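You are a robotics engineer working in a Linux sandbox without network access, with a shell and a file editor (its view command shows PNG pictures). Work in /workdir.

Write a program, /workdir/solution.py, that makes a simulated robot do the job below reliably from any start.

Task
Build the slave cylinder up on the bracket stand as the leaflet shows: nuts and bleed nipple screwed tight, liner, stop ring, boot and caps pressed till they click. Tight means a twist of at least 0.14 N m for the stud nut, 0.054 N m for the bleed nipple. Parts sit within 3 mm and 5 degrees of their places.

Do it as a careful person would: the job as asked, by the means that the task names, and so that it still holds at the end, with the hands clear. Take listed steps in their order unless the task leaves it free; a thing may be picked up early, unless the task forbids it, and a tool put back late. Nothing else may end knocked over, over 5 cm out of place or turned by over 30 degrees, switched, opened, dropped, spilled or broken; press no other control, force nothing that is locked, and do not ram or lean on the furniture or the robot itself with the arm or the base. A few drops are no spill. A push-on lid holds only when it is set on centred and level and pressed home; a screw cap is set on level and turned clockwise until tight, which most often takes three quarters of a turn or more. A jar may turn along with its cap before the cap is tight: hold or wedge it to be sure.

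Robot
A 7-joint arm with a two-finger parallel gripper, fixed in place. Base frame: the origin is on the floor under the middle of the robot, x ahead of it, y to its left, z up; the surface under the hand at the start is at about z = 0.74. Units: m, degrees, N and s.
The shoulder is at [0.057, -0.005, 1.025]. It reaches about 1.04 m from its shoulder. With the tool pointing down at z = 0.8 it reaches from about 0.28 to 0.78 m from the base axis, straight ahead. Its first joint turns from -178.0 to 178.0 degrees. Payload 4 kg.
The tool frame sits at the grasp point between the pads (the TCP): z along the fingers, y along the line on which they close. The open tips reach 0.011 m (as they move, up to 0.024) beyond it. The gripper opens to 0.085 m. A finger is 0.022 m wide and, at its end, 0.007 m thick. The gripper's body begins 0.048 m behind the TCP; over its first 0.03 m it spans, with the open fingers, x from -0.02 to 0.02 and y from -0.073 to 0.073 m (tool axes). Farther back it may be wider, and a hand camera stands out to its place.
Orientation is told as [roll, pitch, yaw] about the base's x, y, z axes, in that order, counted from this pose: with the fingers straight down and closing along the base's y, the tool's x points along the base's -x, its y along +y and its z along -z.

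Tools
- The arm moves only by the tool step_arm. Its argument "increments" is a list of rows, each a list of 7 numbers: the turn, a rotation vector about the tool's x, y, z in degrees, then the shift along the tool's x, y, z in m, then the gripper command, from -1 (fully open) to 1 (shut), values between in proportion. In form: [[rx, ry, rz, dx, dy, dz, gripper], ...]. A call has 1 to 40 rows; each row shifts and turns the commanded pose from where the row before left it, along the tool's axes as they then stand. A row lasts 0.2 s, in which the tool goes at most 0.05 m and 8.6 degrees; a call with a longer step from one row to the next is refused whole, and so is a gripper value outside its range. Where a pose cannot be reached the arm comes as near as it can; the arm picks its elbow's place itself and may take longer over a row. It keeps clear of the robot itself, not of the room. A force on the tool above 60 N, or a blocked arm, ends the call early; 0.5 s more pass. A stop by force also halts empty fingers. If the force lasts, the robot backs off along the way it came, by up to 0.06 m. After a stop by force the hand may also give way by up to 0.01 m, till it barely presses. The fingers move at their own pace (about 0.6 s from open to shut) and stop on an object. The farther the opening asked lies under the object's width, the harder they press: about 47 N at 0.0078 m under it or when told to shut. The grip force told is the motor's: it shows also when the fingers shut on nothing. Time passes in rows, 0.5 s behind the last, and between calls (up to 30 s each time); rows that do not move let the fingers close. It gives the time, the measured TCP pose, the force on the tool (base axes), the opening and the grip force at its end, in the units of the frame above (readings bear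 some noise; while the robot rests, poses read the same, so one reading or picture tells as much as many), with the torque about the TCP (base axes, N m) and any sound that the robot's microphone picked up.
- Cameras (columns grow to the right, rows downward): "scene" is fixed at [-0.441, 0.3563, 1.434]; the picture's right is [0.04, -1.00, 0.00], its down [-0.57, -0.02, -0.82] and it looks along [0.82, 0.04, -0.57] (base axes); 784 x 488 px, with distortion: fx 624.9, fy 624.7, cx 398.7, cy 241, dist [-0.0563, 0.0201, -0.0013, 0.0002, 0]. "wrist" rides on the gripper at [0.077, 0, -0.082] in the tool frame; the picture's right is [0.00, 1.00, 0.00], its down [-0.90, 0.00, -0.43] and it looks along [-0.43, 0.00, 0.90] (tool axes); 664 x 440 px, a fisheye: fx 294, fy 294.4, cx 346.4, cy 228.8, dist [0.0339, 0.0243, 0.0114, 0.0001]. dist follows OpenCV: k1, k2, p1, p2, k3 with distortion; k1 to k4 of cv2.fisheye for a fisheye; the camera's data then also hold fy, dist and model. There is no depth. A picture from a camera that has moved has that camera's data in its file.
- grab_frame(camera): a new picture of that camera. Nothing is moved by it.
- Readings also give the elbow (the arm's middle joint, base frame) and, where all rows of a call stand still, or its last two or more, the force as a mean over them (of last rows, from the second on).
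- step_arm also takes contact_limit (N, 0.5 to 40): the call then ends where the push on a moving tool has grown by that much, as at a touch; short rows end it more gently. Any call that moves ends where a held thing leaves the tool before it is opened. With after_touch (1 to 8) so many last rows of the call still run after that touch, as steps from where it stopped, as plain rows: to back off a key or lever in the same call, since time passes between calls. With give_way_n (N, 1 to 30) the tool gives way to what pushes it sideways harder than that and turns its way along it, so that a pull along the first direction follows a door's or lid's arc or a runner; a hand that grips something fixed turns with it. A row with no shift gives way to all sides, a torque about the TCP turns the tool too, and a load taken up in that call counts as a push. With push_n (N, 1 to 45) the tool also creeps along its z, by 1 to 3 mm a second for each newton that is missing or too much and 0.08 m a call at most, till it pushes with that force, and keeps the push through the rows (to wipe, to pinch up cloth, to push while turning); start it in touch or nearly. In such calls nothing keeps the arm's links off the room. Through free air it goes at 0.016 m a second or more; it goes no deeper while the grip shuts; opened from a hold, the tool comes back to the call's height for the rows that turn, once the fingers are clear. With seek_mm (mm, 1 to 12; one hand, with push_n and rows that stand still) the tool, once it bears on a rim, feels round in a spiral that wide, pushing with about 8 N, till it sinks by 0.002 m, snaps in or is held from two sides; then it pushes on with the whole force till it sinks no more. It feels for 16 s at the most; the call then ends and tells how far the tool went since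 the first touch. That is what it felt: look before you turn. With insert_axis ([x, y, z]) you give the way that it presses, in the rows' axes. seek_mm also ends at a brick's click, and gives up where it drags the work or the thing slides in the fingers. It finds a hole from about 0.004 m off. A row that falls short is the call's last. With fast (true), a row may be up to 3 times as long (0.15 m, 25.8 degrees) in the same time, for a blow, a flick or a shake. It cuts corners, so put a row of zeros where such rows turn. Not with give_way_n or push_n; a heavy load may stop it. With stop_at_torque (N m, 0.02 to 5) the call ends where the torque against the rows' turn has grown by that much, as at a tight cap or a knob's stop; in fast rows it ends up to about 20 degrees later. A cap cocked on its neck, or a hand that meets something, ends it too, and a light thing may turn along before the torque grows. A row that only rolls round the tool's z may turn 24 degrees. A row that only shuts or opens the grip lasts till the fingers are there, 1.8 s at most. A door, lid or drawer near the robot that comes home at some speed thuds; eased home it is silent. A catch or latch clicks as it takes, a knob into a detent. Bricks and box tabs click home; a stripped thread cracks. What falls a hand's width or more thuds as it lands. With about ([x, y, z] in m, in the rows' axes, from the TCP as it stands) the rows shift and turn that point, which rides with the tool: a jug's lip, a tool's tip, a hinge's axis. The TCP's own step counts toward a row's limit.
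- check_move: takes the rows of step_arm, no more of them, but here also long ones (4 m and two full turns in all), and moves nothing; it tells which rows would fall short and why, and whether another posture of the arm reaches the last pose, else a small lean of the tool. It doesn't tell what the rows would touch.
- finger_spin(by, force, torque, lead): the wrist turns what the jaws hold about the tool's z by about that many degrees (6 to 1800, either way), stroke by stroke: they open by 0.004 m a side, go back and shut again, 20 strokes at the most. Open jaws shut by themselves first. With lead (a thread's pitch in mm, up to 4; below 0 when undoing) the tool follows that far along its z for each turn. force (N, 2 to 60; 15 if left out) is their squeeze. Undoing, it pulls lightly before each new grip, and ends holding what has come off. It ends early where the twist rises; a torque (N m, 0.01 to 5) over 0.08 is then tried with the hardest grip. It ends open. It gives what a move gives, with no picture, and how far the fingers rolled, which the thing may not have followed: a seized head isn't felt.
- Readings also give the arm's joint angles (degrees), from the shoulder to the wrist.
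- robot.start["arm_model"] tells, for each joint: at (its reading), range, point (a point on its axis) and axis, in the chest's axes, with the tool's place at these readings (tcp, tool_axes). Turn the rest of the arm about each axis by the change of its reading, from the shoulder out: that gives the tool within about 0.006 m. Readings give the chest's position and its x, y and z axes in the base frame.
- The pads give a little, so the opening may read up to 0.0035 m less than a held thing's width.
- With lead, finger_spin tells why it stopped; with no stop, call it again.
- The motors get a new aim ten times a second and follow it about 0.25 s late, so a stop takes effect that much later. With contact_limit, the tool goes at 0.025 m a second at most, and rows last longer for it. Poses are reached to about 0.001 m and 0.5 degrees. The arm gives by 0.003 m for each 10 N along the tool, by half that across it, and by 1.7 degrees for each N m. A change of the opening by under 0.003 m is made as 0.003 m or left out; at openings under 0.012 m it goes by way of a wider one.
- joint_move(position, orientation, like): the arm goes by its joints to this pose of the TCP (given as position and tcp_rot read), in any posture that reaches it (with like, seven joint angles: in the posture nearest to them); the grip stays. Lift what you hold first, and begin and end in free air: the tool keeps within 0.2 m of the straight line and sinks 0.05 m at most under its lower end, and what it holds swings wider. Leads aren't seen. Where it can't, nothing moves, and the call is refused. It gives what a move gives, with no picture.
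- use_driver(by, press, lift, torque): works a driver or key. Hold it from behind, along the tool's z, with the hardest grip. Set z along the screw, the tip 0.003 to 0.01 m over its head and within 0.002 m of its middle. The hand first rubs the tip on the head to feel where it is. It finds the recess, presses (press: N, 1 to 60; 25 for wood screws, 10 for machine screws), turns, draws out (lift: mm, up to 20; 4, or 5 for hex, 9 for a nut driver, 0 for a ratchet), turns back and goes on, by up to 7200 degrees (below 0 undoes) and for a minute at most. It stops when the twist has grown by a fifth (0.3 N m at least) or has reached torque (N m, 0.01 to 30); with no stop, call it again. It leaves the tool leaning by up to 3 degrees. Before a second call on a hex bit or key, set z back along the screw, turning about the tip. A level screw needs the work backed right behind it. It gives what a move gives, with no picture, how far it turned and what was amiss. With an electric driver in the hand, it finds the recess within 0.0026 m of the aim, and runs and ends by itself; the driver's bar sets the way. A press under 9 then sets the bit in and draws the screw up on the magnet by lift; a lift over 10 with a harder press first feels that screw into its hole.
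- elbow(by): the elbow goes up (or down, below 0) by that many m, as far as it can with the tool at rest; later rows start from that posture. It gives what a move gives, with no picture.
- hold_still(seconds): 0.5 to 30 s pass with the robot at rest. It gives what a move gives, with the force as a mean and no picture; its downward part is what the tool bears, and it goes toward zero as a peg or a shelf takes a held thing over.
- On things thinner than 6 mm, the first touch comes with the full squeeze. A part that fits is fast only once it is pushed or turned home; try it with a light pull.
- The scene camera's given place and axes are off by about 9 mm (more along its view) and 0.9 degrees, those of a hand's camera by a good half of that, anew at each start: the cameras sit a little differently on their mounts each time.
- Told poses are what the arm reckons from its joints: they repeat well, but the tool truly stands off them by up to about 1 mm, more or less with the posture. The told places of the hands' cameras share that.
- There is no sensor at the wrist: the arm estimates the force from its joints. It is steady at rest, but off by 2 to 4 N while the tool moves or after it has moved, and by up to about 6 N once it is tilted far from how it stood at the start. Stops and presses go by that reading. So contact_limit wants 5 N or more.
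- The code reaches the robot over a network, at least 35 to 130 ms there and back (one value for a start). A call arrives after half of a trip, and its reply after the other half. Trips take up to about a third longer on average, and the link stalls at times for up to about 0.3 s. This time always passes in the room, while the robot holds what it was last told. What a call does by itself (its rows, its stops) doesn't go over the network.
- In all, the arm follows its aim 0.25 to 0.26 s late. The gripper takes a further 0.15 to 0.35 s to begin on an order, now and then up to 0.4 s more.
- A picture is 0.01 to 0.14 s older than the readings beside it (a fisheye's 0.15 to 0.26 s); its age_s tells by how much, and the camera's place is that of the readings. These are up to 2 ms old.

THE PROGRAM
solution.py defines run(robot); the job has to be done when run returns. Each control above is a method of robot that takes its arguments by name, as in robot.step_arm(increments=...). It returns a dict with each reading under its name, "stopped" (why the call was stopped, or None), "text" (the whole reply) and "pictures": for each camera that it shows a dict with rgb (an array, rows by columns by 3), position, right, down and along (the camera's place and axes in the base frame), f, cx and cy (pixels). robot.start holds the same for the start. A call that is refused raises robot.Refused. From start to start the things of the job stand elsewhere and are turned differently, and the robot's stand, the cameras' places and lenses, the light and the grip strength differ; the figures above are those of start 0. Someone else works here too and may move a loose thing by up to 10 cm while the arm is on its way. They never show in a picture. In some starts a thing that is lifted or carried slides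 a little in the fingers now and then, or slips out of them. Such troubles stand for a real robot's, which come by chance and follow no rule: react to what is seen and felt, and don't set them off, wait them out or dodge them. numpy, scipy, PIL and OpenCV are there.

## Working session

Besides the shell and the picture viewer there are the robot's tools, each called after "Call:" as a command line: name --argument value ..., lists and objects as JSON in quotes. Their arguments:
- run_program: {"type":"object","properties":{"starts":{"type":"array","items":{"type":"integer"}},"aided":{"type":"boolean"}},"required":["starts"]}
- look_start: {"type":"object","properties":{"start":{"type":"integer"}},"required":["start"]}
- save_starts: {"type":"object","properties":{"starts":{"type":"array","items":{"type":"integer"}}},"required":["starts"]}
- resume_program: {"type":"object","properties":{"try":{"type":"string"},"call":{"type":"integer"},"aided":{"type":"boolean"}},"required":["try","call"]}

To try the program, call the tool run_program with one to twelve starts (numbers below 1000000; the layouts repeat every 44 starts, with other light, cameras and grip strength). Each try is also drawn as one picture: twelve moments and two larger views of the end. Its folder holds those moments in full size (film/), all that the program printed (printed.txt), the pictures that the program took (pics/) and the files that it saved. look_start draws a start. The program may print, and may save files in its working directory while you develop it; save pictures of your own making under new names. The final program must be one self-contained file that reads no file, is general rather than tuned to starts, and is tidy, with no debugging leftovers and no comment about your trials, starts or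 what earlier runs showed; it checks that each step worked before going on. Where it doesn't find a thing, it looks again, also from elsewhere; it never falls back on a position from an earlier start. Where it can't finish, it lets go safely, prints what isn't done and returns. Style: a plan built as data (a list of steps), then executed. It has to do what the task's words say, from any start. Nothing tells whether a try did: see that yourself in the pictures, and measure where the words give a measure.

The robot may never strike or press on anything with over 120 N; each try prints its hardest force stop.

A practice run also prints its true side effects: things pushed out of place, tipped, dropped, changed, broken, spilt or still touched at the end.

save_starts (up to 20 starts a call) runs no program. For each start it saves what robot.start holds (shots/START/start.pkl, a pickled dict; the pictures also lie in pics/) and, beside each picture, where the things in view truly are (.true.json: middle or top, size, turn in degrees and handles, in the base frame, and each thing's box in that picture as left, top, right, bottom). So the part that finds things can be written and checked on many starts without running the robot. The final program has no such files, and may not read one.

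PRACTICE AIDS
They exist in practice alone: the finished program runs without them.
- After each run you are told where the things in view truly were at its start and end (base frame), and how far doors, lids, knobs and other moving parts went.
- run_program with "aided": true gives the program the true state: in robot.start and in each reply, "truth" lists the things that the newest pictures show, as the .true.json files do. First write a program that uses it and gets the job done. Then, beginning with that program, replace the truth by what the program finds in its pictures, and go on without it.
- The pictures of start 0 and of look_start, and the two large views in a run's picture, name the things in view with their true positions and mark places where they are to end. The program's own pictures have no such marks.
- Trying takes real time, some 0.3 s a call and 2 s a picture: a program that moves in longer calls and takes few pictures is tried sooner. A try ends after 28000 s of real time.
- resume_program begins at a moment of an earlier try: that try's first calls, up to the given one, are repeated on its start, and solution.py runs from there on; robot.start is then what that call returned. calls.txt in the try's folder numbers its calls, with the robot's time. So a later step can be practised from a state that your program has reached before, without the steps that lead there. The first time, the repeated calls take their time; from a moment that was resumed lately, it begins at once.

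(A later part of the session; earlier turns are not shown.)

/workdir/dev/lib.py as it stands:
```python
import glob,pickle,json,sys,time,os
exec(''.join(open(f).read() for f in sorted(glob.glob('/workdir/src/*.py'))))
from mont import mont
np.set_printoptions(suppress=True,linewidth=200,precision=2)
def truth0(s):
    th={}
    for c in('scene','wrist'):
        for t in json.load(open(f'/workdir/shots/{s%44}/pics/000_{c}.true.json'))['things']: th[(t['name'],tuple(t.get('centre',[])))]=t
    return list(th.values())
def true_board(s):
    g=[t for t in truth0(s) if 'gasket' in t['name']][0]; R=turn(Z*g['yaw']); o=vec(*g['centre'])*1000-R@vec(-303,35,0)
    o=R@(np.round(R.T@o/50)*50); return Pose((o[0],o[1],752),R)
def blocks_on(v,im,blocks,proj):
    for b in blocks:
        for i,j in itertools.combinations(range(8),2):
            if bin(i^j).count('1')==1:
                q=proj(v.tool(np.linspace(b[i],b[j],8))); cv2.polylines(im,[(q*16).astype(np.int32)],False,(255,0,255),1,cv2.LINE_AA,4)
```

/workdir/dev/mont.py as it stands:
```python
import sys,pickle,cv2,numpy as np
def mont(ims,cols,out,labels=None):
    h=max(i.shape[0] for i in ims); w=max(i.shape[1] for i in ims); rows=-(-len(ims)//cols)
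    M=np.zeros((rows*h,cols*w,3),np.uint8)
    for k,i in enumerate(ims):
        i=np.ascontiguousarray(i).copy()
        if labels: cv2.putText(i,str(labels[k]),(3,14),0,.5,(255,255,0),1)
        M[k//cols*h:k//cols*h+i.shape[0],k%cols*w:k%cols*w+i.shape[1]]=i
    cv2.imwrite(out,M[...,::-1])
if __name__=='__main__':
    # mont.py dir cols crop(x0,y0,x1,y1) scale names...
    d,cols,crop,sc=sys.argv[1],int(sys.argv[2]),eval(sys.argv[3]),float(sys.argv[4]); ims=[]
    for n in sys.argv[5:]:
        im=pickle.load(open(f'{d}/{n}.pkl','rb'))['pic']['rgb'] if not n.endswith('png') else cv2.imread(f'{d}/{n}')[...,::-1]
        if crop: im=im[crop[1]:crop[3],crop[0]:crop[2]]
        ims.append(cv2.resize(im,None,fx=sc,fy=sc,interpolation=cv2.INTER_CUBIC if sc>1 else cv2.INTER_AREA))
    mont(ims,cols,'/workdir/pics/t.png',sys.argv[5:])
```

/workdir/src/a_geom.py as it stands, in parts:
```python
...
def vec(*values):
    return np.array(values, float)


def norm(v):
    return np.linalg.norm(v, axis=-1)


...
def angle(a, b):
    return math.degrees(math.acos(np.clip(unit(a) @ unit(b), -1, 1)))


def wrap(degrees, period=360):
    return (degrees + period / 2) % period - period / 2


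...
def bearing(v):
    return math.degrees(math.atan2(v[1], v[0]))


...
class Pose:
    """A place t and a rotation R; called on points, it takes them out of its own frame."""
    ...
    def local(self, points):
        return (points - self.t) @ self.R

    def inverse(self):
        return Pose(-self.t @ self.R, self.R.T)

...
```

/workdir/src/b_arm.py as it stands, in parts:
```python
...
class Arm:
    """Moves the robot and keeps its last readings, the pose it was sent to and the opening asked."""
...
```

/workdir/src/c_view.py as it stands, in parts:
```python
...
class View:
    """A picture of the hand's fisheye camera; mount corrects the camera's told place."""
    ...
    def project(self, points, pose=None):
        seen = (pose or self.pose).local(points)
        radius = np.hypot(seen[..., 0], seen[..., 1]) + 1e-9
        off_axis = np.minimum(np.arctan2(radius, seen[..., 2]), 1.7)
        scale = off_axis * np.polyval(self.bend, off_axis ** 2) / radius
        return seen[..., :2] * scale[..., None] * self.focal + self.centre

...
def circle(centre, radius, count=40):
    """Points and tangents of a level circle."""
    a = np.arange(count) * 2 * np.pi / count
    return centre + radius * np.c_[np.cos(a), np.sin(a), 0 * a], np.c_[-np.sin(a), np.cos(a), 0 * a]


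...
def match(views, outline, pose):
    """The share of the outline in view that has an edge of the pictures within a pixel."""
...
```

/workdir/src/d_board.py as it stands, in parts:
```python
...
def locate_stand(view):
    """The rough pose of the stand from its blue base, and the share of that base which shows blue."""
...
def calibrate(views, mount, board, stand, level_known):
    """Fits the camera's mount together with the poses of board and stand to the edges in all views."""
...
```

Call:
run_program --starts '[0,17,36,12,13,15,26,32,33,38,7,39]' --aided true

```text
start 0: the program ran to its end; ended at 211 s after 105 calls; force stops 0; side effects: none; picture: runs/019_start0/film.png
truly, at the start (base frame, m): flange gasket middle [0.235, 0.663, 0.761], turned -45.0 degrees; cylinder barrel middle [0.241, 0.5, 0.793], turned -45.0 degrees; thick washer middle [0.156, 0.601, 0.761], turned -45.0 degrees; thick washer middle [0.191, 0.566, 0.761], turned -45.0 degrees; return spring middle [0.822, 0.2, 0.751], turned 111.0 degrees; cup seal middle [0.689, 0.304, 0.752], turned 180.0 degrees; cylinder piston middle [0.573, 0.179, 0.765], turned 171.0 degrees; clutch rod middle [0.707, 0.205, 0.789], turned -45.0 degrees; steel liner middle [0.315, 0.576, 0.76], turned -45.0 degrees; stud nut middle [0.117, 0.562, 0.763], turned -45.0 degrees; stud nut middle [0.152, 0.527, 0.763], turned -45.0 degrees; brass stop ring middle [0.761, 0.161, 0.756], turned -23.0 degrees; bleed nipple middle [0.496, 0.148, 0.758], turned 66.0 degrees; red dust cap middle [0.626, 0.003, 0.746], turned -139.0 degrees; rubber boot middle [0.54, 0.059, 0.77], turned 70.0 degrees; blue rod tip middle [0.717, 0.253, 0.76], turned -113.0 degrees
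truly, at the end (base frame, m): flange gasket middle [0.235, 0.663, 0.761], turned -45.0 degrees; cylinder barrel middle [0.241, 0.5, 0.793], turned -45.0 degrees; thick washer middle [0.156, 0.601, 0.761], turned -45.0 degrees; thick washer middle [0.191, 0.566, 0.761], turned -45.0 degrees; return spring middle [0.822, 0.2, 0.751], turned 111.0 degrees; cup seal middle [0.689, 0.304, 0.752], turned 180.0 degrees; cylinder piston middle [0.573, 0.179, 0.765], turned 171.0 degrees; clutch rod middle [0.707, 0.205, 0.789], turned -45.0 degrees; steel liner middle [0.315, 0.576, 0.76], turned -45.0 degrees; stud nut middle [0.117, 0.562, 0.763], turned -45.0 degrees; stud nut middle [0.152, 0.527, 0.763], turned -45.0 degrees; bleed nipple middle [0.496, 0.148, 0.758], turned 66.0 degrees; red dust cap middle [0.626, 0.003, 0.746], turned -139.0 degrees; rubber boot middle [0.54, 0.059, 0.77], turned 70.0 degrees; blue rod tip middle [0.717, 0.253, 0.76], turned -113.0 degrees; box spanner middle [0.127, 0.467, 0.812], turned -45.0 degrees
skip return spring 0
skip return spring 1
skip brass stop ring 0
skip brass stop ring 1

start 17: the program crashed; ended at 38 s after 21 calls; force stops 0; side effects: none; picture: runs/019_start17/film.png
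truly, at the start (base frame, m): flange gasket middle [0.635, 0.353, 0.761], turned -90.0 degrees; cylinder barrel middle [0.645, 0.24, 0.793], turned 179.0 degrees; thick washer middle [0.535, 0.365, 0.761], turned -90.0 degrees; thick washer middle [0.535, 0.315, 0.761], turned -90.0 degrees; return spring middle [0.634, -0.418, 0.752], turned -14.0 degrees; cup seal middle [0.549, -0.202, 0.757], turned -122.0 degrees; cylinder piston middle [0.722, -0.361, 0.752], turned -89.0 degrees; clutch rod middle [0.645, -0.305, 0.789], turned -90.0 degrees; steel liner middle [0.402, 0.428, 0.756], turned -121.0 degrees; stud nut middle [0.48, 0.365, 0.763], turned -90.0 degrees; stud nut middle [0.48, 0.315, 0.763], turned -90.0 degrees; brass stop ring middle [0.7, -0.275, 0.753], turned 68.0 degrees; bleed nipple middle [0.584, -0.315, 0.758], turned 18.0 degrees; red dust cap middle [0.449, -0.253, 0.758], turned -173.0 degrees; rubber boot middle [0.441, -0.305, 0.77], turned 68.0 degrees; blue rod tip middle [0.577, -0.138, 0.76], turned 56.0 degrees
truly, at the end (base frame, m): flange gasket middle [0.635, 0.353, 0.761], turned -90.0 degrees; cylinder barrel middle [0.645, 0.24, 0.793], turned 179.0 degrees; thick washer middle [0.535, 0.365, 0.761], turned -90.0 degrees; thick washer middle [0.535, 0.315, 0.761], turned -90.0 degrees; return spring middle [0.634, -0.418, 0.752], turned -14.0 degrees; cup seal middle [0.549, -0.202, 0.757], turned -122.0 degrees; cylinder piston middle [0.722, -0.361, 0.752], turned -89.0 degrees; clutch rod middle [0.645, -0.305, 0.789], turned -90.0 degrees; steel liner middle [0.402, 0.428, 0.756], turned -121.0 degrees; stud nut middle [0.48, 0.365, 0.763], turned -90.0 degrees; brass stop ring middle [0.7, -0.275, 0.753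], turned 68.0 degrees; bleed nipple middle [0.584, -0.315, 0.758], turned 18.0 degrees; red dust cap middle [0.449, -0.253, 0.758], turned -173.0 degrees; rubber boot middle [0.441, -0.305, 0.77], turned 68.0 degrees; blue rod tip middle [0.577, -0.138, 0.76], turned 56.0 degrees; bracket stand middle [0.597, 0.02, 0.797], turned -90.0 degrees
Traceback (most recent call last):
  File "solution.py", line 488, in run
    for j,b in enumerate(bs): go(upright(stand,p[0],p[1],z,b),f'{n} {j}',lift=(170 if p[0]<240 else 125) if j==0 else z)
                              ~~^^^^^^^^^^^^^^^^^^^^^^^^^^^^^^^^^^^^^^^^^^^^^^^^^^^^^^^^^^^^^^^^^^^^^^^^^^^^^^^^^^^^^^^^
  File "solution.py", line 461, in go
    arm.swing(p+Z*max(0,h-p.t[2])); arm.move(p,still=2 if p.t[2]<h else 0);
    ~~~~~~~~~^^^^^^^^^^^^^^^^^^^^^
  File "solution.py", line 219, in swing
    raise Trouble('a pose is out of reach')
<run_path>.Trouble: a pose is out of reach

start 36: the program ran to its end; ended at 175 s after 91 calls; force stops 0; side effects: none; picture: runs/019_start36/film.png
truly, at the start (base frame, m): flange gasket middle [0.235, 0.734, 0.761], turned -45.0 degrees; cylinder barrel middle [0.241, 0.57, 0.793], turned -45.0 degrees; thick washer middle [0.156, 0.672, 0.761], turned -45.0 degrees; thick washer middle [0.191, 0.636, 0.761], turned -45.0 degrees; return spring middle [0.654, 0.306, 0.769], turned -59.0 degrees; cup seal middle [0.78, 0.291, 0.752], turned 135.0 degrees; cylinder piston middle [0.709, 0.39, 0.752], turned -44.0 degrees; clutch rod middle [0.707, 0.276, 0.789], turned -45.0 degrees; steel liner middle [0.349, 0.648, 0.76], turned -135.0 degrees; stud nut middle [0.117, 0.633, 0.763], turned -45.0 degrees; stud nut middle [0.152, 0.598, 0.763], turned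 -45.0 degrees; brass stop ring middle [0.682, 0.219, 0.756], turned 0.0 degrees; bleed nipple middle [0.723, 0.239, 0.758], turned -159.0 degrees; red dust cap middle [0.685, 0.102, 0.746], turned -143.0 degrees; rubber boot middle [0.608, 0.091, 0.77], turned 82.0 degrees; blue rod tip middle [0.56, 0.12, 0.76], turned 69.0 degrees
truly, at the end (base frame, m): flange gasket middle [0.235, 0.734, 0.761], turned -45.0 degrees; cylinder barrel middle [0.241, 0.57, 0.793], turned -45.0 degrees; thick washer middle [0.156, 0.672, 0.761], turned -45.0 degrees; thick washer middle [0.191, 0.636, 0.761], turned -45.0 degrees; return spring middle [0.654, 0.306, 0.769], turned -59.0 degrees; cup seal middle [0.78, 0.291, 0.752], turned 135.0 degrees; cylinder piston middle [0.709, 0.39, 0.752], turned -44.0 degrees; clutch rod middle [0.707, 0.276, 0.789], turned -45.0 degrees; steel liner middle [0.349, 0.648, 0.76], turned -135.0 degrees; stud nut middle [0.117, 0.633, 0.763], turned -45.0 degrees; stud nut middle [0.152, 0.598, 0.763], turned -45.0 degrees; brass stop ring middle [0.682, 0.219, 0.756], turned 0.0 degrees; bleed nipple middle [0.723, 0.239, 0.758], turned -159.0 degrees; red dust cap middle [0.685, 0.102, 0.746], turned -143.0 degrees; rubber boot middle [0.608, 0.091, 0.77], turned 82.0 degrees; blue rod tip middle [0.56, 0.12, 0.76], turned 69.0 degrees
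skip cup seal 0
skip cup seal 1
skip cup seal 2
skip cylinder piston 0
skip cylinder piston 1
skip cylinder piston 2
skip steel liner 0
skip flange gasket 0

start 12: the program ran to its end; ended at 234 s after 109 calls; force stops 0; side effects: none; picture: runs/019_start12/film.png
truly, at the start (base frame, m): flange gasket middle [0.235, 0.592, 0.761], turned -45.0 degrees; cylinder barrel middle [0.241, 0.429, 0.793], turned -45.0 degrees; thick washer middle [0.156, 0.53, 0.761], turned -45.0 degrees; thick washer middle [0.191, 0.495, 0.761], turned -45.0 degrees; return spring middle [0.587, 0.198, 0.769], turned 167.0 degrees; cup seal middle [0.614, -0.01, 0.757], turned -51.0 degrees; cylinder piston middle [0.772, 0.184, 0.752], turned -42.0 degrees; clutch rod middle [0.707, 0.134, 0.789], turned -45.0 degrees; steel liner middle [0.045, 0.46, 0.76], turned -158.0 degrees; stud nut middle [0.117, 0.491, 0.763], turned -45.0 degrees; stud nut middle [0.152, 0.456, 0.763], turned -45.0 degrees; brass stop ring middle [0.728, 0.095, 0.756], turned -89.0 degrees; bleed nipple middle [0.462, 0.45, 0.758], turned -179.0 degrees; red dust cap middle [0.672, 0.153, 0.758], turned 69.0 degrees; rubber boot middle [0.664, 0.029, 0.77], turned -92.0 degrees; blue rod tip middle [0.669, 0.214, 0.76], turned -76.0 degrees
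truly, at the end (base frame, m): flange gasket middle [0.235, 0.592, 0.761], turned -45.0 degrees; cylinder barrel middle [0.241, 0.429, 0.793], turned -45.0 degrees; thick washer middle [0.156, 0.53, 0.761], turned -45.0 degrees; thick washer middle [0.191, 0.495, 0.761], turned -45.0 degrees; return spring middle [0.587, 0.198, 0.769], turned 167.0 degrees; cup seal middle [0.614, -0.01, 0.757], turned -51.0 degrees; cylinder piston middle [0.772, 0.184, 0.752], turned -42.0 degrees; clutch rod middle [0.707, 0.134, 0.789], turned -45.0 degrees; steel liner middle [0.045, 0.46, 0.76], turned -158.0 degrees; stud nut middle [0.117, 0.491, 0.763], turned -45.0 degrees; stud nut middle [0.152, 0.456, 0.763], turned -45.0 degrees; brass stop ring middle [0.728, 0.095, 0.756], turned -89.0 degrees; bleed nipple middle [0.462, 0.45, 0.758], turned -179.0 degrees; red dust cap middle [0.672, 0.153, 0.758], turned 69.0 degrees; rubber boot middle [0.664, 0.029, 0.77], turned -92.0 degrees; blue rod tip middle [0.669, 0.214, 0.76], turned -76.0 degrees
skip cylinder piston 0
skip cylinder piston 1
skip cylinder piston 2

start 13: the program ran to its end; ended at 232 s after 129 calls; force stops 0; side effects: none; picture: runs/019_start13/film.png
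truly, at the start (base frame, m): flange gasket middle [0.535, 0.303, 0.761], turned -90.0 degrees; cylinder barrel middle [0.295, 0.356, 0.793], turned -75.0 degrees; thick washer middle [0.435, 0.315, 0.761], turned -90.0 degrees; thick washer middle [0.435, 0.265, 0.761], turned -90.0 degrees; return spring middle [0.559, -0.3, 0.769], turned 151.0 degrees; cup seal middle [0.544, -0.457, 0.745], turned 100.0 degrees; cylinder piston middle [0.333, -0.411, 0.765], turned -14.0 degrees; clutch rod middle [0.545, -0.355, 0.789], turned -90.0 degrees; steel liner middle [0.559, 0.158, 0.76], turned 1.0 degrees; stud nut middle [0.38, 0.315, 0.763], turned -90.0 degrees; stud nut middle [0.38, 0.265, 0.763], turned -90.0 degrees; brass stop ring middle [0.325, -0.357, 0.756], turned -46.0 degrees; bleed nipple middle [0.416, -0.248, 0.758], turned -136.0 degrees; red dust cap middle [0.488, -0.429, 0.758], turned -164.0 degrees; rubber boot middle [0.43, -0.426, 0.77], turned -23.0 degrees; blue rod tip middle [0.409, -0.325, 0.76], turned -77.0 degrees
truly, at the end (base frame, m): flange gasket middle [0.535, 0.303, 0.761], turned -90.0 degrees; cylinder barrel middle [0.295, 0.356, 0.793], turned -75.0 degrees; thick washer middle [0.435, 0.315, 0.761], turned -90.0 degrees; thick washer middle [0.435, 0.265, 0.761], turned -90.0 degrees; return spring middle [0.559, -0.3, 0.769], turned 151.0 degrees; cup seal middle [0.544, -0.457, 0.745], turned 100.0 degrees; cylinder piston middle [0.333, -0.411, 0.765], turned -14.0 degrees; clutch rod middle [0.545, -0.355, 0.789], turned -90.0 degrees; steel liner middle [0.559, 0.158, 0.76], turned 1.0 degrees; stud nut middle [0.38, 0.315, 0.763], turned -90.0 degrees; stud nut middle [0.38, 0.265, 0.763], turned -90.0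 degrees; brass stop ring middle [0.325, -0.357, 0.756], turned -46.0 degrees; bleed nipple middle [0.416, -0.248, 0.758], turned -136.0 degrees; red dust cap middle [0.488, -0.429, 0.758], turned -164.0 degrees; rubber boot middle [0.43, -0.426, 0.77], turned -23.0 degrees; blue rod tip middle [0.409, -0.325, 0.76], turned -77.0 degrees

start 15: the program ran to its end; ended at 182 s after 99 calls; force stops 0; side effects: none; picture: runs/019_start15/film.png
truly, at the start (base frame, m): flange gasket middle [0.306, 0.592, 0.761], turned -45.0 degrees; cylinder barrel middle [0.311, 0.429, 0.793], turned -45.0 degrees; thick washer middle [0.226, 0.53, 0.761], turned -45.0 degrees; thick washer middle [0.262, 0.495, 0.761], turned -45.0 degrees; return spring middle [0.808, 0.023, 0.751], turned -137.0 degrees; cup seal middle [0.653, 0.037, 0.757], turned -105.0 degrees; cylinder piston middle [0.676, -0.004, 0.765], turned -146.0 degrees; clutch rod middle [0.778, 0.134, 0.789], turned -45.0 degrees; steel liner middle [0.406, 0.499, 0.76], turned 57.0 degrees; stud nut middle [0.187, 0.491, 0.763], turned -45.0 degrees; stud nut middle [0.223, 0.456, 0.763], turned -45.0 degrees; brass stop ring middle [0.622, -0.033, 0.756], turned -28.0 degrees; bleed nipple middle [0.725, 0.209, 0.758], turned -168.0 degrees; red dust cap middle [0.624, 0.139, 0.758], turned -143.0 degrees; rubber boot middle [0.749, 0.098, 0.77], turned -18.0 degrees; blue rod tip middle [0.874, 0.076, 0.749], turned 8.0 degrees
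truly, at the end (base frame, m): flange gasket middle [0.306, 0.592, 0.761], turned -45.0 degrees; cylinder barrel middle [0.311, 0.429, 0.793], turned -45.0 degrees; thick washer middle [0.226, 0.53, 0.761], turned -45.0 degrees; thick washer middle [0.262, 0.495, 0.761], turned -45.0 degrees; return spring middle [0.808, 0.023, 0.751], turned -137.0 degrees; cup seal middle [0.607, 0.069, 0.757], turned -105.0 degrees; cylinder piston middle [0.676, -0.004, 0.765], turned -146.0 degrees; clutch rod middle [0.778, 0.134, 0.789], turned -45.0 degrees; steel liner middle [0.406, 0.499, 0.76], turned 57.0 degrees; stud nut middle [0.187, 0.491, 0.763], turned -45.0 degrees; stud nut middle [0.223, 0.456, 0.763], turned -45.0 degrees; brass stop ring middle [0.622, -0.033, 0.756], turned -28.0 degrees; bleed nipple middle [0.725, 0.209, 0.758], turned -168.0 degrees; red dust cap middle [0.624, 0.139, 0.758], turned -143.0 degrees; rubber boot middle [0.749, 0.098, 0.77], turned -18.0 degrees; blue rod tip middle [0.874, 0.076, 0.749], turned 8.0 degrees
skip blue rod tip 0
skip blue rod tip 1
skip blue rod tip 2
skip return spring 0
skip return spring 1
skip clutch rod 0
skip clutch rod 1

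start 26: the program ran to its end; ended at 240 s after 133 calls; force stops 0; side effects: none; picture: runs/019_start26/film.png
truly, at the start (base frame, m): flange gasket middle [0.535, 0.253, 0.761], turned -90.0 degrees; cylinder barrel middle [0.424, 0.133, 0.793], turned -90.0 degrees; thick washer middle [0.435, 0.265, 0.761], turned -90.0 degrees; thick washer middle [0.435, 0.215, 0.761], turned -90.0 degrees; return spring middle [0.525, -0.506, 0.751], turned 168.0 degrees; cup seal middle [0.586, -0.313, 0.757], turned 101.0 degrees; cylinder piston middle [0.335, -0.429, 0.765], turned 47.0 degrees; clutch rod middle [0.545, -0.405, 0.789], turned -90.0 degrees; steel liner middle [0.56, 0.141, 0.76], turned -175.0 degrees; stud nut middle [0.38, 0.265, 0.763], turned -90.0 degrees; stud nut middle [0.38, 0.215, 0.763], turned -90.0 degrees; brass stop ring middle [0.484, -0.428, 0.756], turned -4.0 degrees; bleed nipple middle [0.417, -0.397, 0.758], turned -115.0 degrees; red dust cap middle [0.339, -0.474, 0.758], turned -150.0 degrees; rubber boot middle [0.471, -0.495, 0.765], turned -73.0 degrees; blue rod tip middle [0.38, -0.466, 0.76], turned 113.0 degrees
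truly, at the end (base frame, m): flange gasket middle [0.535, 0.253, 0.761], turned -90.0 degrees; cylinder barrel middle [0.424, 0.133, 0.793], turned -90.0 degrees; thick washer middle [0.435, 0.265, 0.761], turned -90.0 degrees; thick washer middle [0.435, 0.215, 0.761], turned -90.0 degrees; return spring middle [0.525, -0.506, 0.751], turned 168.0 degrees; cup seal middle [0.586, -0.313, 0.757], turned 101.0 degrees; cylinder piston middle [0.335, -0.429, 0.765], turned 47.0 degrees; clutch rod middle [0.545, -0.405, 0.789], turned -90.0 degrees; steel liner middle [0.56, 0.141, 0.76], turned -175.0 degrees; stud nut middle [0.38, 0.265, 0.763], turned -90.0 degrees; stud nut middle [0.38, 0.215, 0.763], turned -90.0 degrees; brass stop ring middle [0.484, -0.428, 0.756], turned -4.0 degrees; bleed nipple middle [0.491, -0.389, 0.758], turned -114.0 degrees; red dust cap middle [0.339, -0.474, 0.758], turned -150.0 degrees; rubber boot middle [0.471, -0.495, 0.765], turned -73.0 degrees; blue rod tip middle [0.38, -0.466, 0.76], turned 113.0 degrees

start 32: the program crashed; ended at 120 s after 68 calls; force stops 0; side effects: none; picture: runs/019_start32/film.png
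truly, at the start (base frame, m): flange gasket middle [0.685, 0.303, 0.761], turned -90.0 degrees; cylinder barrel middle [0.573, 0.183, 0.793], turned -90.0 degrees; thick washer middle [0.585, 0.315, 0.761], turned -90.0 degrees; thick washer middle [0.585, 0.265, 0.761], turned -90.0 degrees; return spring middle [0.5, -0.418, 0.769], turned 144.0 degrees; cup seal middle [0.596, -0.338, 0.757], turned -97.0 degrees; cylinder piston middle [0.63, -0.457, 0.752], turned 0.0 degrees; clutch rod middle [0.695, -0.355, 0.789], turned -90.0 degrees; steel liner middle [0.68, 0.185, 0.76], turned -90.0 degrees; stud nut middle [0.53, 0.315, 0.763], turned -90.0 degrees; stud nut middle [0.53, 0.265, 0.763], turned -90.0 degrees; brass stop ring middle [0.715, -0.21, 0.756], turned -62.0 degrees; bleed nipple middle [0.76, -0.077, 0.746], turned 5.0 degrees; red dust cap middle [0.475, -0.369, 0.758], turned -100.0 degrees; rubber boot middle [0.708, -0.406, 0.77], turned 163.0 degrees; blue rod tip middle [0.481, -0.326, 0.76], turned -38.0 degrees
truly, at the end (base frame, m): flange gasket middle [0.685, 0.303, 0.761], turned -90.0 degrees; cylinder barrel middle [0.573, 0.183, 0.793], turned -90.0 degrees; thick washer middle [0.585, 0.315, 0.761], turned -90.0 degrees; thick washer middle [0.585, 0.265, 0.761], turned -90.0 degrees; return spring middle [0.5, -0.418, 0.769], turned 144.0 degrees; cup seal middle [0.596, -0.338, 0.757], turned -97.0 degrees; cylinder piston middle [0.63, -0.457, 0.752], turned 0.0 degrees; clutch rod middle [0.695, -0.355, 0.789], turned -90.0 degrees; steel liner middle [0.68, 0.185, 0.76], turned -90.0 degrees; stud nut middle [0.53, 0.315, 0.763], turned -90.0 degrees; stud nut middle [0.53, 0.265, 0.763], turned -90.0 degrees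; brass stop ring middle [0.715, -0.21, 0.756], turned -62.0 degrees; bleed nipple middle [0.76, -0.077, 0.746], turned 5.0 degrees; red dust cap middle [0.56, -0.396, 0.758], turned -102.0 degrees; rubber boot middle [0.708, -0.406, 0.77], turned 163.0 degrees; blue rod tip middle [0.481, -0.326, 0.76], turned -38.0 degrees
skip cylinder piston 0
skip cylinder piston 1
skip cylinder piston 2
skip rubber boot 0
skip rubber boot 1
skip clutch rod 0
skip clutch rod 1
Traceback (most recent call last):
  File "solution.py", line 488, in run
    for j,b in enumerate(bs): go(upright(stand,p[0],p[1],z,b),f'{n} {j}',lift=(170 if p[0]<240 else 125) if j==0 else z)
                              ~~^^^^^^^^^^^^^^^^^^^^^^^^^^^^^^^^^^^^^^^^^^^^^^^^^^^^^^^^^^^^^^^^^^^^^^^^^^^^^^^^^^^^^^^^
  File "solution.py", line 461, in go
    arm.swing(p+Z*max(0,h-p.t[2])); arm.move(p,still=2 if p.t[2]<h else 0);
    ~~~~~~~~~^^^^^^^^^^^^^^^^^^^^^
  File "solution.py", line 219, in swing
    raise Trouble('a pose is out of reach')
<run_path>.Trouble: a pose is out of reach

start 33: the program ran to its end; ended at 245 s after 112 calls; force stops 0; side effects: none; picture: runs/019_start33/film.png
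truly, at the start (base frame, m): flange gasket middle [0.535, 0.203, 0.761], turned -90.0 degrees; cylinder barrel middle [0.423, 0.083, 0.793], turned -90.0 degrees; thick washer middle [0.435, 0.215, 0.761], turned -90.0 degrees; thick washer middle [0.435, 0.165, 0.761], turned -90.0 degrees; return spring middle [0.589, -0.426, 0.769], turned -171.0 degrees; cup seal middle [0.332, -0.481, 0.757], turned -54.0 degrees; cylinder piston middle [0.578, -0.332, 0.765], turned 168.0 degrees; clutch rod middle [0.545, -0.455, 0.789], turned -90.0 degrees; steel liner middle [0.309, 0.257, 0.76], turned -10.0 degrees; stud nut middle [0.38, 0.215, 0.763], turned -90.0 degrees; stud nut middle [0.38, 0.165, 0.763], turned -90.0 degrees; brass stop ring middle [0.558, -0.537, 0.752], turned 110.0 degrees; bleed nipple middle [0.577, -0.475, 0.758], turned 70.0 degrees; red dust cap middle [0.423, -0.4, 0.758], turned 141.0 degrees; rubber boot middle [0.483, -0.498, 0.77], turned -40.0 degrees; blue rod tip middle [0.465, -0.284, 0.76], turned 73.0 degrees
truly, at the end (base frame, m): flange gasket middle [0.535, 0.203, 0.761], turned -90.0 degrees; cylinder barrel middle [0.423, 0.083, 0.793], turned -90.0 degrees; thick washer middle [0.435, 0.215, 0.761], turned -90.0 degrees; thick washer middle [0.435, 0.165, 0.761], turned -90.0 degrees; cup seal middle [0.332, -0.481, 0.757], turned -54.0 degrees; clutch rod middle [0.545, -0.455, 0.789], turned -90.0 degrees; steel liner middle [0.309, 0.257, 0.76], turned -10.0 degrees; stud nut middle [0.38, 0.215, 0.763], turned -90.0 degrees; stud nut middle [0.38, 0.165, 0.763], turned -90.0 degrees; brass stop ring middle [0.558, -0.537, 0.752], turned 110.0 degrees; red dust cap middle [0.423, -0.4, 0.758], turned 141.0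 degrees; rubber boot middle [0.483, -0.498, 0.77], turned -40.0 degrees; blue rod tip middle [0.465, -0.284, 0.76], turned 73.0 degrees; box spanner middle [0.32, 0.14, 0.812], turned -90.0 degrees
skip brass stop ring 0
skip brass stop ring 1

start 38: the program ran to its end; ended at 237 s after 119 calls; force stops 0; side effects: none; picture: runs/019_start38/film.png
truly, at the start (base frame, m): flange gasket middle [0.535, 0.253, 0.761], turned -90.0 degrees; cylinder barrel middle [0.423, 0.133, 0.793], turned -90.0 degrees; thick washer middle [0.435, 0.265, 0.761], turned -90.0 degrees; thick washer middle [0.435, 0.215, 0.761], turned -90.0 degrees; return spring middle [0.532, -0.296, 0.769], turned -2.0 degrees; cup seal middle [0.422, -0.404, 0.757], turned 111.0 degrees; cylinder piston middle [0.585, -0.432, 0.765], turned 80.0 degrees; clutch rod middle [0.545, -0.405, 0.789], turned -90.0 degrees; steel liner middle [0.53, 0.135, 0.76], turned -90.0 degrees; stud nut middle [0.38, 0.265, 0.763], turned -90.0 degrees; stud nut middle [0.38, 0.215, 0.763], turned -90.0 degrees; brass stop ring middle [0.525, -0.487, 0.752], turned 66.0 degrees; bleed nipple middle [0.47, -0.456, 0.758], turned -15.0 degrees; red dust cap middle [0.484, -0.507, 0.746], turned 111.0 degrees; rubber boot middle [0.387, -0.462, 0.77], turned 73.0 degrees; blue rod tip middle [0.314, -0.464, 0.76], turned 156.0 degrees
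truly, at the end (base frame, m): flange gasket middle [0.535, 0.253, 0.761], turned -90.0 degrees; cylinder barrel middle [0.423, 0.133, 0.793], turned -90.0 degrees; thick washer middle [0.435, 0.265, 0.761], turned -90.0 degrees; thick washer middle [0.435, 0.215, 0.761], turned -90.0 degrees; return spring middle [0.532, -0.296, 0.769], turned -2.0 degrees; cup seal middle [0.422, -0.404, 0.757], turned 111.0 degrees; cylinder piston middle [0.585, -0.432, 0.765], turned 80.0 degrees; clutch rod middle [0.545, -0.405, 0.789], turned -90.0 degrees; steel liner middle [0.53, 0.135, 0.76], turned -90.0 degrees; stud nut middle [0.38, 0.265, 0.763], turned -90.0 degrees; stud nut middle [0.38, 0.215, 0.763], turned -90.0 degrees; bleed nipple middle [0.47, -0.456, 0.758], turned -15.0 degrees; red dust cap middle [0.484, -0.507, 0.746], turned 111.0 degrees; rubber boot middle [0.387, -0.462, 0.77], turned 73.0 degrees; blue rod tip middle [0.314, -0.464, 0.76], turned 156.0 degrees; box spanner middle [0.32, 0.19, 0.812], turned -90.0 degrees

start 7: the program crashed; ended at 53 s after 31 calls; force stops 0; side effects: none; picture: runs/019_start7/film.png
truly, at the start (base frame, m): flange gasket middle [0.27, 0.628, 0.761], turned -45.0 degrees; cylinder barrel middle [0.276, 0.464, 0.793], turned -45.0 degrees; thick washer middle [0.191, 0.566, 0.761], turned -45.0 degrees; thick washer middle [0.226, 0.53, 0.761], turned -45.0 degrees; return spring middle [0.762, 0.124, 0.769], turned -141.0 degrees; cup seal middle [0.68, 0.288, 0.757], turned -106.0 degrees; cylinder piston middle [0.607, 0.22, 0.765], turned 170.0 degrees; clutch rod middle [0.742, 0.17, 0.789], turned -45.0 degrees; steel liner middle [0.35, 0.541, 0.76], turned -45.0 degrees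; stud nut middle [0.152, 0.527, 0.763], turned -45.0 degrees; stud nut middle [0.187, 0.491, 0.763], turned -45.0 degrees; brass stop ring middle [0.673, 0.058, 0.756], turned 145.0 degrees; bleed nipple middle [0.524, 0.081, 0.758], turned -48.0 degrees; rubber boot middle [0.633, 0.132, 0.77], turned 57.0 degrees; blue rod tip middle [0.688, -0.036, 0.748], turned -141.0 degrees; bracket stand middle [0.479, 0.366, 0.797], turned -45.0 degrees
truly, at the end (base frame, m): flange gasket middle [0.27, 0.628, 0.761], turned -45.0 degrees; cylinder barrel middle [0.276, 0.464, 0.793], turned -45.0 degrees; thick washer middle [0.191, 0.566, 0.761], turned -45.0 degrees; thick washer middle [0.226, 0.53, 0.761], turned -45.0 degrees; return spring middle [0.762, 0.124, 0.769], turned -141.0 degrees; cup seal middle [0.68, 0.288, 0.757], turned -106.0 degrees; cylinder piston middle [0.607, 0.22, 0.765], turned 170.0 degrees; clutch rod middle [0.742, 0.17, 0.789], turned -45.0 degrees; steel liner middle [0.35, 0.541, 0.76], turned -45.0 degrees; stud nut middle [0.152, 0.527, 0.763], turned -45.0 degrees; stud nut middle [0.187, 0.491, 0.763], turned -45.0 degrees; brass stop ring middle [0.673, 0.058, 0.756], turned 145.0 degrees; bleed nipple middle [0.524, 0.081, 0.758], turned -48.0 degrees; red dust cap middle [0.814, 0.179, 0.746], turned 137.0 degrees; rubber boot middle [0.633, 0.132, 0.77], turned 57.0 degrees; blue rod tip middle [0.688, -0.036, 0.748], turned -141.0 degrees
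Traceback (most recent call last):
  File "solution.py", line 488, in run
    for j,b in enumerate(bs): go(upright(stand,p[0],p[1],z,b),f'{n} {j}',lift=(170 if p[0]<240 else 125) if j==0 else z)
                              ~~^^^^^^^^^^^^^^^^^^^^^^^^^^^^^^^^^^^^^^^^^^^^^^^^^^^^^^^^^^^^^^^^^^^^^^^^^^^^^^^^^^^^^^^^
  File "solution.py", line 461, in go
    arm.swing(p+Z*max(0,h-p.t[2])); arm.move(p,still=2 if p.t[2]<h else 0);
    ~~~~~~~~~^^^^^^^^^^^^^^^^^^^^^
  File "solution.py", line 219, in swing
    raise Trouble('a pose is out of reach')
<run_path>.Trouble: a pose is out of reach

start 39: the program crashed; ended at 51 s after 31 calls; force stops 0; side effects: none; picture: runs/019_start39/film.png
truly, at the start (base frame, m): flange gasket middle [0.306, 0.663, 0.761], turned -45.0 degrees; cylinder barrel middle [0.311, 0.5, 0.793], turned -45.0 degrees; thick washer middle [0.226, 0.601, 0.761], turned -45.0 degrees; thick washer middle [0.262, 0.566, 0.761], turned -45.0 degrees; return spring middle [0.651, 0.146, 0.769], turned 104.0 degrees; cup seal middle [0.771, 0.1, 0.757], turned 150.0 degrees; cylinder piston middle [0.675, 0.054, 0.765], turned 114.0 degrees; clutch rod middle [0.778, 0.205, 0.789], turned -45.0 degrees; steel liner middle [0.396, 0.591, 0.76], turned 128.0 degrees; stud nut middle [0.187, 0.562, 0.763], turned -45.0 degrees; stud nut middle [0.223, 0.527, 0.763], turned -45.0 degrees; brass stop ring middle [0.69, 0.276, 0.756], turned 177.0 degrees; bleed nipple middle [0.707, 0.018, 0.746], turned -40.0 degrees; rubber boot middle [0.593, 0.029, 0.77], turned 105.0 degrees; blue rod tip middle [0.855, 0.108, 0.748], turned -145.0 degrees; bracket stand middle [0.514, 0.401, 0.797], turned -45.0 degrees
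truly, at the end (base frame, m): flange gasket middle [0.306, 0.663, 0.761], turned -45.0 degrees; cylinder barrel middle [0.311, 0.5, 0.793], turned -45.0 degrees; thick washer middle [0.226, 0.601, 0.761], turned -45.0 degrees; thick washer middle [0.262, 0.566, 0.761], turned -45.0 degrees; return spring middle [0.651, 0.146, 0.769], turned 104.0 degrees; cup seal middle [0.771, 0.1, 0.757], turned 150.0 degrees; cylinder piston middle [0.675, 0.054, 0.765], turned 114.0 degrees; clutch rod middle [0.778, 0.205, 0.789], turned -45.0 degrees; steel liner middle [0.396, 0.591, 0.76], turned 128.0 degrees; stud nut middle [0.187, 0.562, 0.763], turned -45.0 degrees; stud nut middle [0.223, 0.527, 0.763], turned -45.0 degrees; brass stop ring middle [0.69, 0.276, 0.756], turned 177.0 degrees; bleed nipple middle [0.707, 0.018, 0.746], turned -40.0 degrees; red dust cap middle [0.815, 0.194, 0.758], turned -143.0 degrees; rubber boot middle [0.593, 0.029, 0.77], turned 105.0 degrees; blue rod tip middle [0.855, 0.108, 0.748], turned -145.0 degrees
skip blue rod tip 0
skip blue rod tip 1
skip blue rod tip 2
Traceback (most recent call last):
  File "solution.py", line 488, in run
    for j,b in enumerate(bs): go(upright(stand,p[0],p[1],z,b),f'{n} {j}',lift=(170 if p[0]<240 else 125) if j==0 else z)
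                              ~~^^^^^^^^^^^^^^^^^^^^^^^^^^^^^^^^^^^^^^^^^^^^^^^^^^^^^^^^^^^^^^^^^^^^^^^^^^^^^^^^^^^^^^^^
  File "solution.py", line 461, in go
    arm.swing(p+Z*max(0,h-p.t[2])); arm.move(p,still=2 if p.t[2]<h else 0);
    ~~~~~~~~~^^^^^^^^^^^^^^^^^^^^^
  File "solution.py", line 219, in swing
    raise Trouble('a pose is out of reach')
<run_path>.Trouble: a pose is out of reach
```

```bash
cd /workdir; ls -la --time-style=full-iso runs/*/data.pkl
```

```text
-rw-r--r-- 1 agent agent 11698146 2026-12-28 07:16:25.034141718 +0000 runs/019_start0/data.pkl
-rw-r--r-- 1 agent agent 12789584 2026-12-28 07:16:36.906124365 +0000 runs/019_start12/data.pkl
-rw-r--r-- 1 agent agent 16451487 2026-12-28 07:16:29.034123989 +0000 runs/019_start13/data.pkl
-rw-r--r-- 1 agent agent 10704294 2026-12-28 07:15:46.822121971 +0000 runs/019_start15/data.pkl
-rw-r--r-- 1 agent agent 17332374 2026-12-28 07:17:11.642126026 +0000 runs/019_start26/data.pkl
-rw-r--r-- 1 agent agent 12825304 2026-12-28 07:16:44.946124750 +0000 runs/019_start33/data.pkl
-rw-r--r-- 1 agent agent 10147900 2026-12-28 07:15:39.610121626 +0000 runs/019_start36/data.pkl
-rw-r--r-- 1 agent agent 13438987 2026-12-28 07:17:02.638125596 +0000 runs/019_start38/data.pkl
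```

```bash
cd /workdir/dev; cat ../runs/019_start7/pics/004_wrist.json; ls ../runs/019_start7/pics | head -30; cat >> lib.py <<'E'
CAM=Pose((77,0,-82),np.array([[0,1,0],[-.9023,0,-.4311],[-.4311,0,.9023]]).T)
def load(d):
    """views of a dataset run: list of (name, picture, tool, gap, truth)"""
    out=[]
    if os.path.exists(d+'/data.pkl'):
        for e in pickle.load(open(d+'/data.pkl','rb')):
            p=dict(e['pic']); p['rgb']=cv2.imdecode(p['rgb'],1); out.append((e['name'],p,Pose(e['t'],e['R']),e['gap'],e.get('truth')))
        return out
    for f in sorted(glob.glob(d+'/pics/*_wrist.json'))[1:]:
        j=json.load(open(f)); j['rgb']=cv2.imread(f[:-4]+'png')[...,::-1]
        v=View(j,Pose(),85,Pose()); out.append((f[-14:-11],j,v.told*CAM.inverse(),85.,None))
    return out
def draw(v,im,pts,col=(255,0,255),k=1):
    for q in v.project(pts): cv2.circle(im,tuple(((q+.5)*k*16-8).astype(int).tolist()),12,col,-1,cv2.LINE_AA,4)
E
cat > t_cal.py <<'E'
from lib import *
res={}
for s in (0,17,36,12,13,15,26,32,33,38,7,39):
    D=load(f'/workdir/runs/019_start{s}'); n=8 if s==32 else 7
    V=[View(p,t,g,Pose()) for _,p,t,g,_ in D[n-7:n]]
    if s==0: print((V[0].tool.inverse()*V[0].told).t,(V[0].tool.inverse()*V[0].told).R.round(4).tolist())
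    st,sh=locate_stand(V[0]); t=time.time()
    mount,board,stand=calibrate(V,Pose(),st,st,False); T=true_board(s)
    print(s,'start',T.local(st.t).round(0),'mount',mount.t,Rotation.from_matrix(mount.R).as_rotvec(degrees=True),'board',T.local(board.t),round(wrap(bearing(board.x)-bearing(T.x)),2),'stand',T.local(stand.t),round(wrap(bearing(stand.x)-bearing(T.x)),2),'match %.2f %.2f'%(match(V,board_edges,board),match(V,stand_edges,stand)),round(time.time()-t,1))
    res[s]=[(p.t,p.R) for p in (mount,board,stand)]
pickle.dump(res,open('cal.pkl','wb'))
E
python3 t_cal.py
```

```text
{"position": [0.3772, 0.3755, 1.114], "right": [0.7057, 0.7085, -0.0025], "down": [0.6405, -0.6364, 0.4298], "along": [0.303, -0.3049, -0.9029], "f": 294.0, "cx": 346.4, "cy": 228.8, "fy": 294.4, "dist": [0.0339, 0.0243, 0.0114, 0.0001], "model": "fisheye", "age_s": 0.216}000_scene.json
000_scene.png
000_wrist.json
000_wrist.png
004_wrist.json
004_wrist.png
008_wrist.json
008_wrist.png
012_wrist.json
012_wrist.png
015_wrist.json
015_wrist.png
019_wrist.json
019_wrist.png
023_wrist.json
023_wrist.png
027_wrist.json
027_wrist.png
031_wrist.json
031_wrist.png
035_wrist.json
035_wrist.png
039_wrist.json
039_wrist.png
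[ 76.51   0.28 -81.73] [[-0.0018, -0.9027, -0.4302], [1.0, -0.0015, -0.001], [0.0003, -0.4302, 0.9027]]
0 start [-9. -2.  0.] mount [3.   4.27 0.39] [-0.28 -0.19  0.17] board [ 0.94  0.21 -0.03] 0.0 stand [ 0.98  0.15 -0.03] 0.11 match 0.94 0.73 0.5
17 start [ 0. -3.  0.] mount [-2.33  1.99 -5.56] [-0.39 -0.13 -0.42] board [ 0.75  0.03 -0.18] -0.02 stand [ 0.68 -0.01 -0.18] 0.06 match 0.88 0.69 0.4
36 start [0. 1. 0.] mount [ 1.15 -1.35 -2.47] [ 0.14 -0.28  0.22] board [ 0.05 -0.37  0.11] 0.01 stand [ 0.01 -0.11  0.11] 0.07 match 0.93 0.73 0.4
12 start [-5. -2.  0.] mount [1.06 2.23 6.49] [ 0.07  0.23 -0.14] board [1.06 0.06 0.11] -0.01 stand [0.92 0.12 0.11] 0.09 match 0.88 0.69 0.4
13 start [ 2. -4.  0.] mount [-1.17  4.8  -3.15] [ 0.1  -0.    0.09] board [-0.27 -0.53 -0.01] -0.02 stand [-0.2  -0.51 -0.01] 0.08 match 0.85 0.66 0.4
15 start [ 3. -4.  0.] mount [ -3.05   0.06 -12.21] [-0.36  0.39 -0.01] board [ 0.43 -0.36  0.04] -0.02 stand [ 0.44 -0.42  0.04] 0.09 match 0.96 0.75 0.4
26 start [-3. -4.  0.] mount [-0.56  1.19 -1.2 ] [ 0.46 -0.45  0.28] board [0.21 0.53 0.1 ] -0.0 stand [0.21 0.46 0.1 ] 0.09 match 0.91 0.74 0.4
32 start [-8.  2.  0.] mount [-1.12  3.08  1.94] [-0.01 -0.26  0.8 ] board [ 0.17 -0.16 -0.05] 0.0 stand [ 0.04 -0.15 -0.05] 0.06 match 0.91 0.66 0.3
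33 start [ 2. -2.  0.] mount [-1.53  1.09  0.46] [-0.32 -0.26  0.31] board [ 1.15  0.3  -0.13] -0.07 stand [ 1.24  0.53 -0.13] -0.02 match 0.92 0.73 0.3
38 start [5. 4. 0.] mount [4.51 1.62 3.94] [-0.41  0.06 -0.44] board [ 0.69 -0.06  0.07] 0.02 stand [ 0.67 -0.09  0.07] 0.12 match 0.88 0.67 0.3
7 start [-7. -1.  0.] mount [2.06 4.86 2.57] [-0.35  0.23 -0.63] board [ 1.21  0.26 -0.08] -0.03 stand [ 1.21  0.08 -0.08] 0.13 match 0.91 0.67 0.3
39 start [-6. -1.  0.] mount [-2.83  2.25 -8.38] [ 0.11 -0.11  0.1 ] board [-0.32  0.07 -0.08] -0.01 stand [-0.44 -0.01 -0.08] 0.11 match 0.92 0.73 0.3
```

```bash
cd /workdir/dev; cat >> lib.py <<'E'
def cal(s): return [Pose(t,R) for t,R in pickle.load(open('/workdir/dev/cal.pkl','rb'))[s]]
def crop(v,c,size,out,im=None):
    """pinhole-like crop about point c, size mm wide"""
    q=v.project(c); r=size/2/norm(c-v.pose.t)*v.focal[0]; k=out/(2*r)
    M=np.array([[k,0,out/2-k*q[0]],[0,k,out/2-k*q[1]]])
    return cv2.warpAffine(v.rgb if im is None else im,M,(out,out),flags=cv2.INTER_CUBIC).clip(0,255).astype(np.uint8),(lambda P:v.project(P)*k+M[:,2])
def dots(im,q,col=(255,0,255),r=1):
    for p in q: cv2.circle(im,tuple((p*16).astype(int).tolist()),int(r*16),col,-1,cv2.LINE_AA,4)
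E
cat > g1.py <<'E'
from lib import *
L=[]
for s in range(44):
    d=pickle.load(open(f'/workdir/shots/{s}/start.pkl','rb')); a=Arm(type('R',(),{'start':d})); v=View(d['pictures']['wrist'],a.pose,a.gap,Pose()); c=a.pose.inverse()*v.told
    L.append([*c.t,angle(c.z,Z),*v.focal,*v.centre])
print(np.min(L,0),np.max(L,0))
ims=[];lab=[]
for s,names in [(0,['cup seal','red dust']),(13,['cup seal']),(38,['red dust','brass']),(36,['red dust']),(26,['return','rubber']),(13,['return','clutch']),(12,['bleed','steel','cylinder barrel','flange','stud','thick']),(13,['steel','cylinder barrel'])]:
    m,b,st=cal(s)
    for n,p,t,g,tr in load(f'/workdir/runs/019_start{s}'):
        if any(n.startswith(k) for k in names):
            T=[x for x in tr if x['name']==n[:-2]]
            v=View(p,t,g,m); T=min(T,key=lambda x:norm(vec(*x['centre'])[:2]*1000-t.t[:2]))
            ims.append(crop(v,vec(*T['centre'])*1000,max(T['size'])*1000*1.5+10,260)[0]); lab.append(f'{s} {n} {T["tilt"]}')
mont(ims,7,'/workdir/pics/t.png',lab)
E
python3 g1.py
```

```text
[ 76.5   -0.64 -82.4   25.39 294.   294.4  346.4  228.8 ] [ 80.     0.43 -80.6   25.6  294.   294.4  346.4  228.8 ]
```

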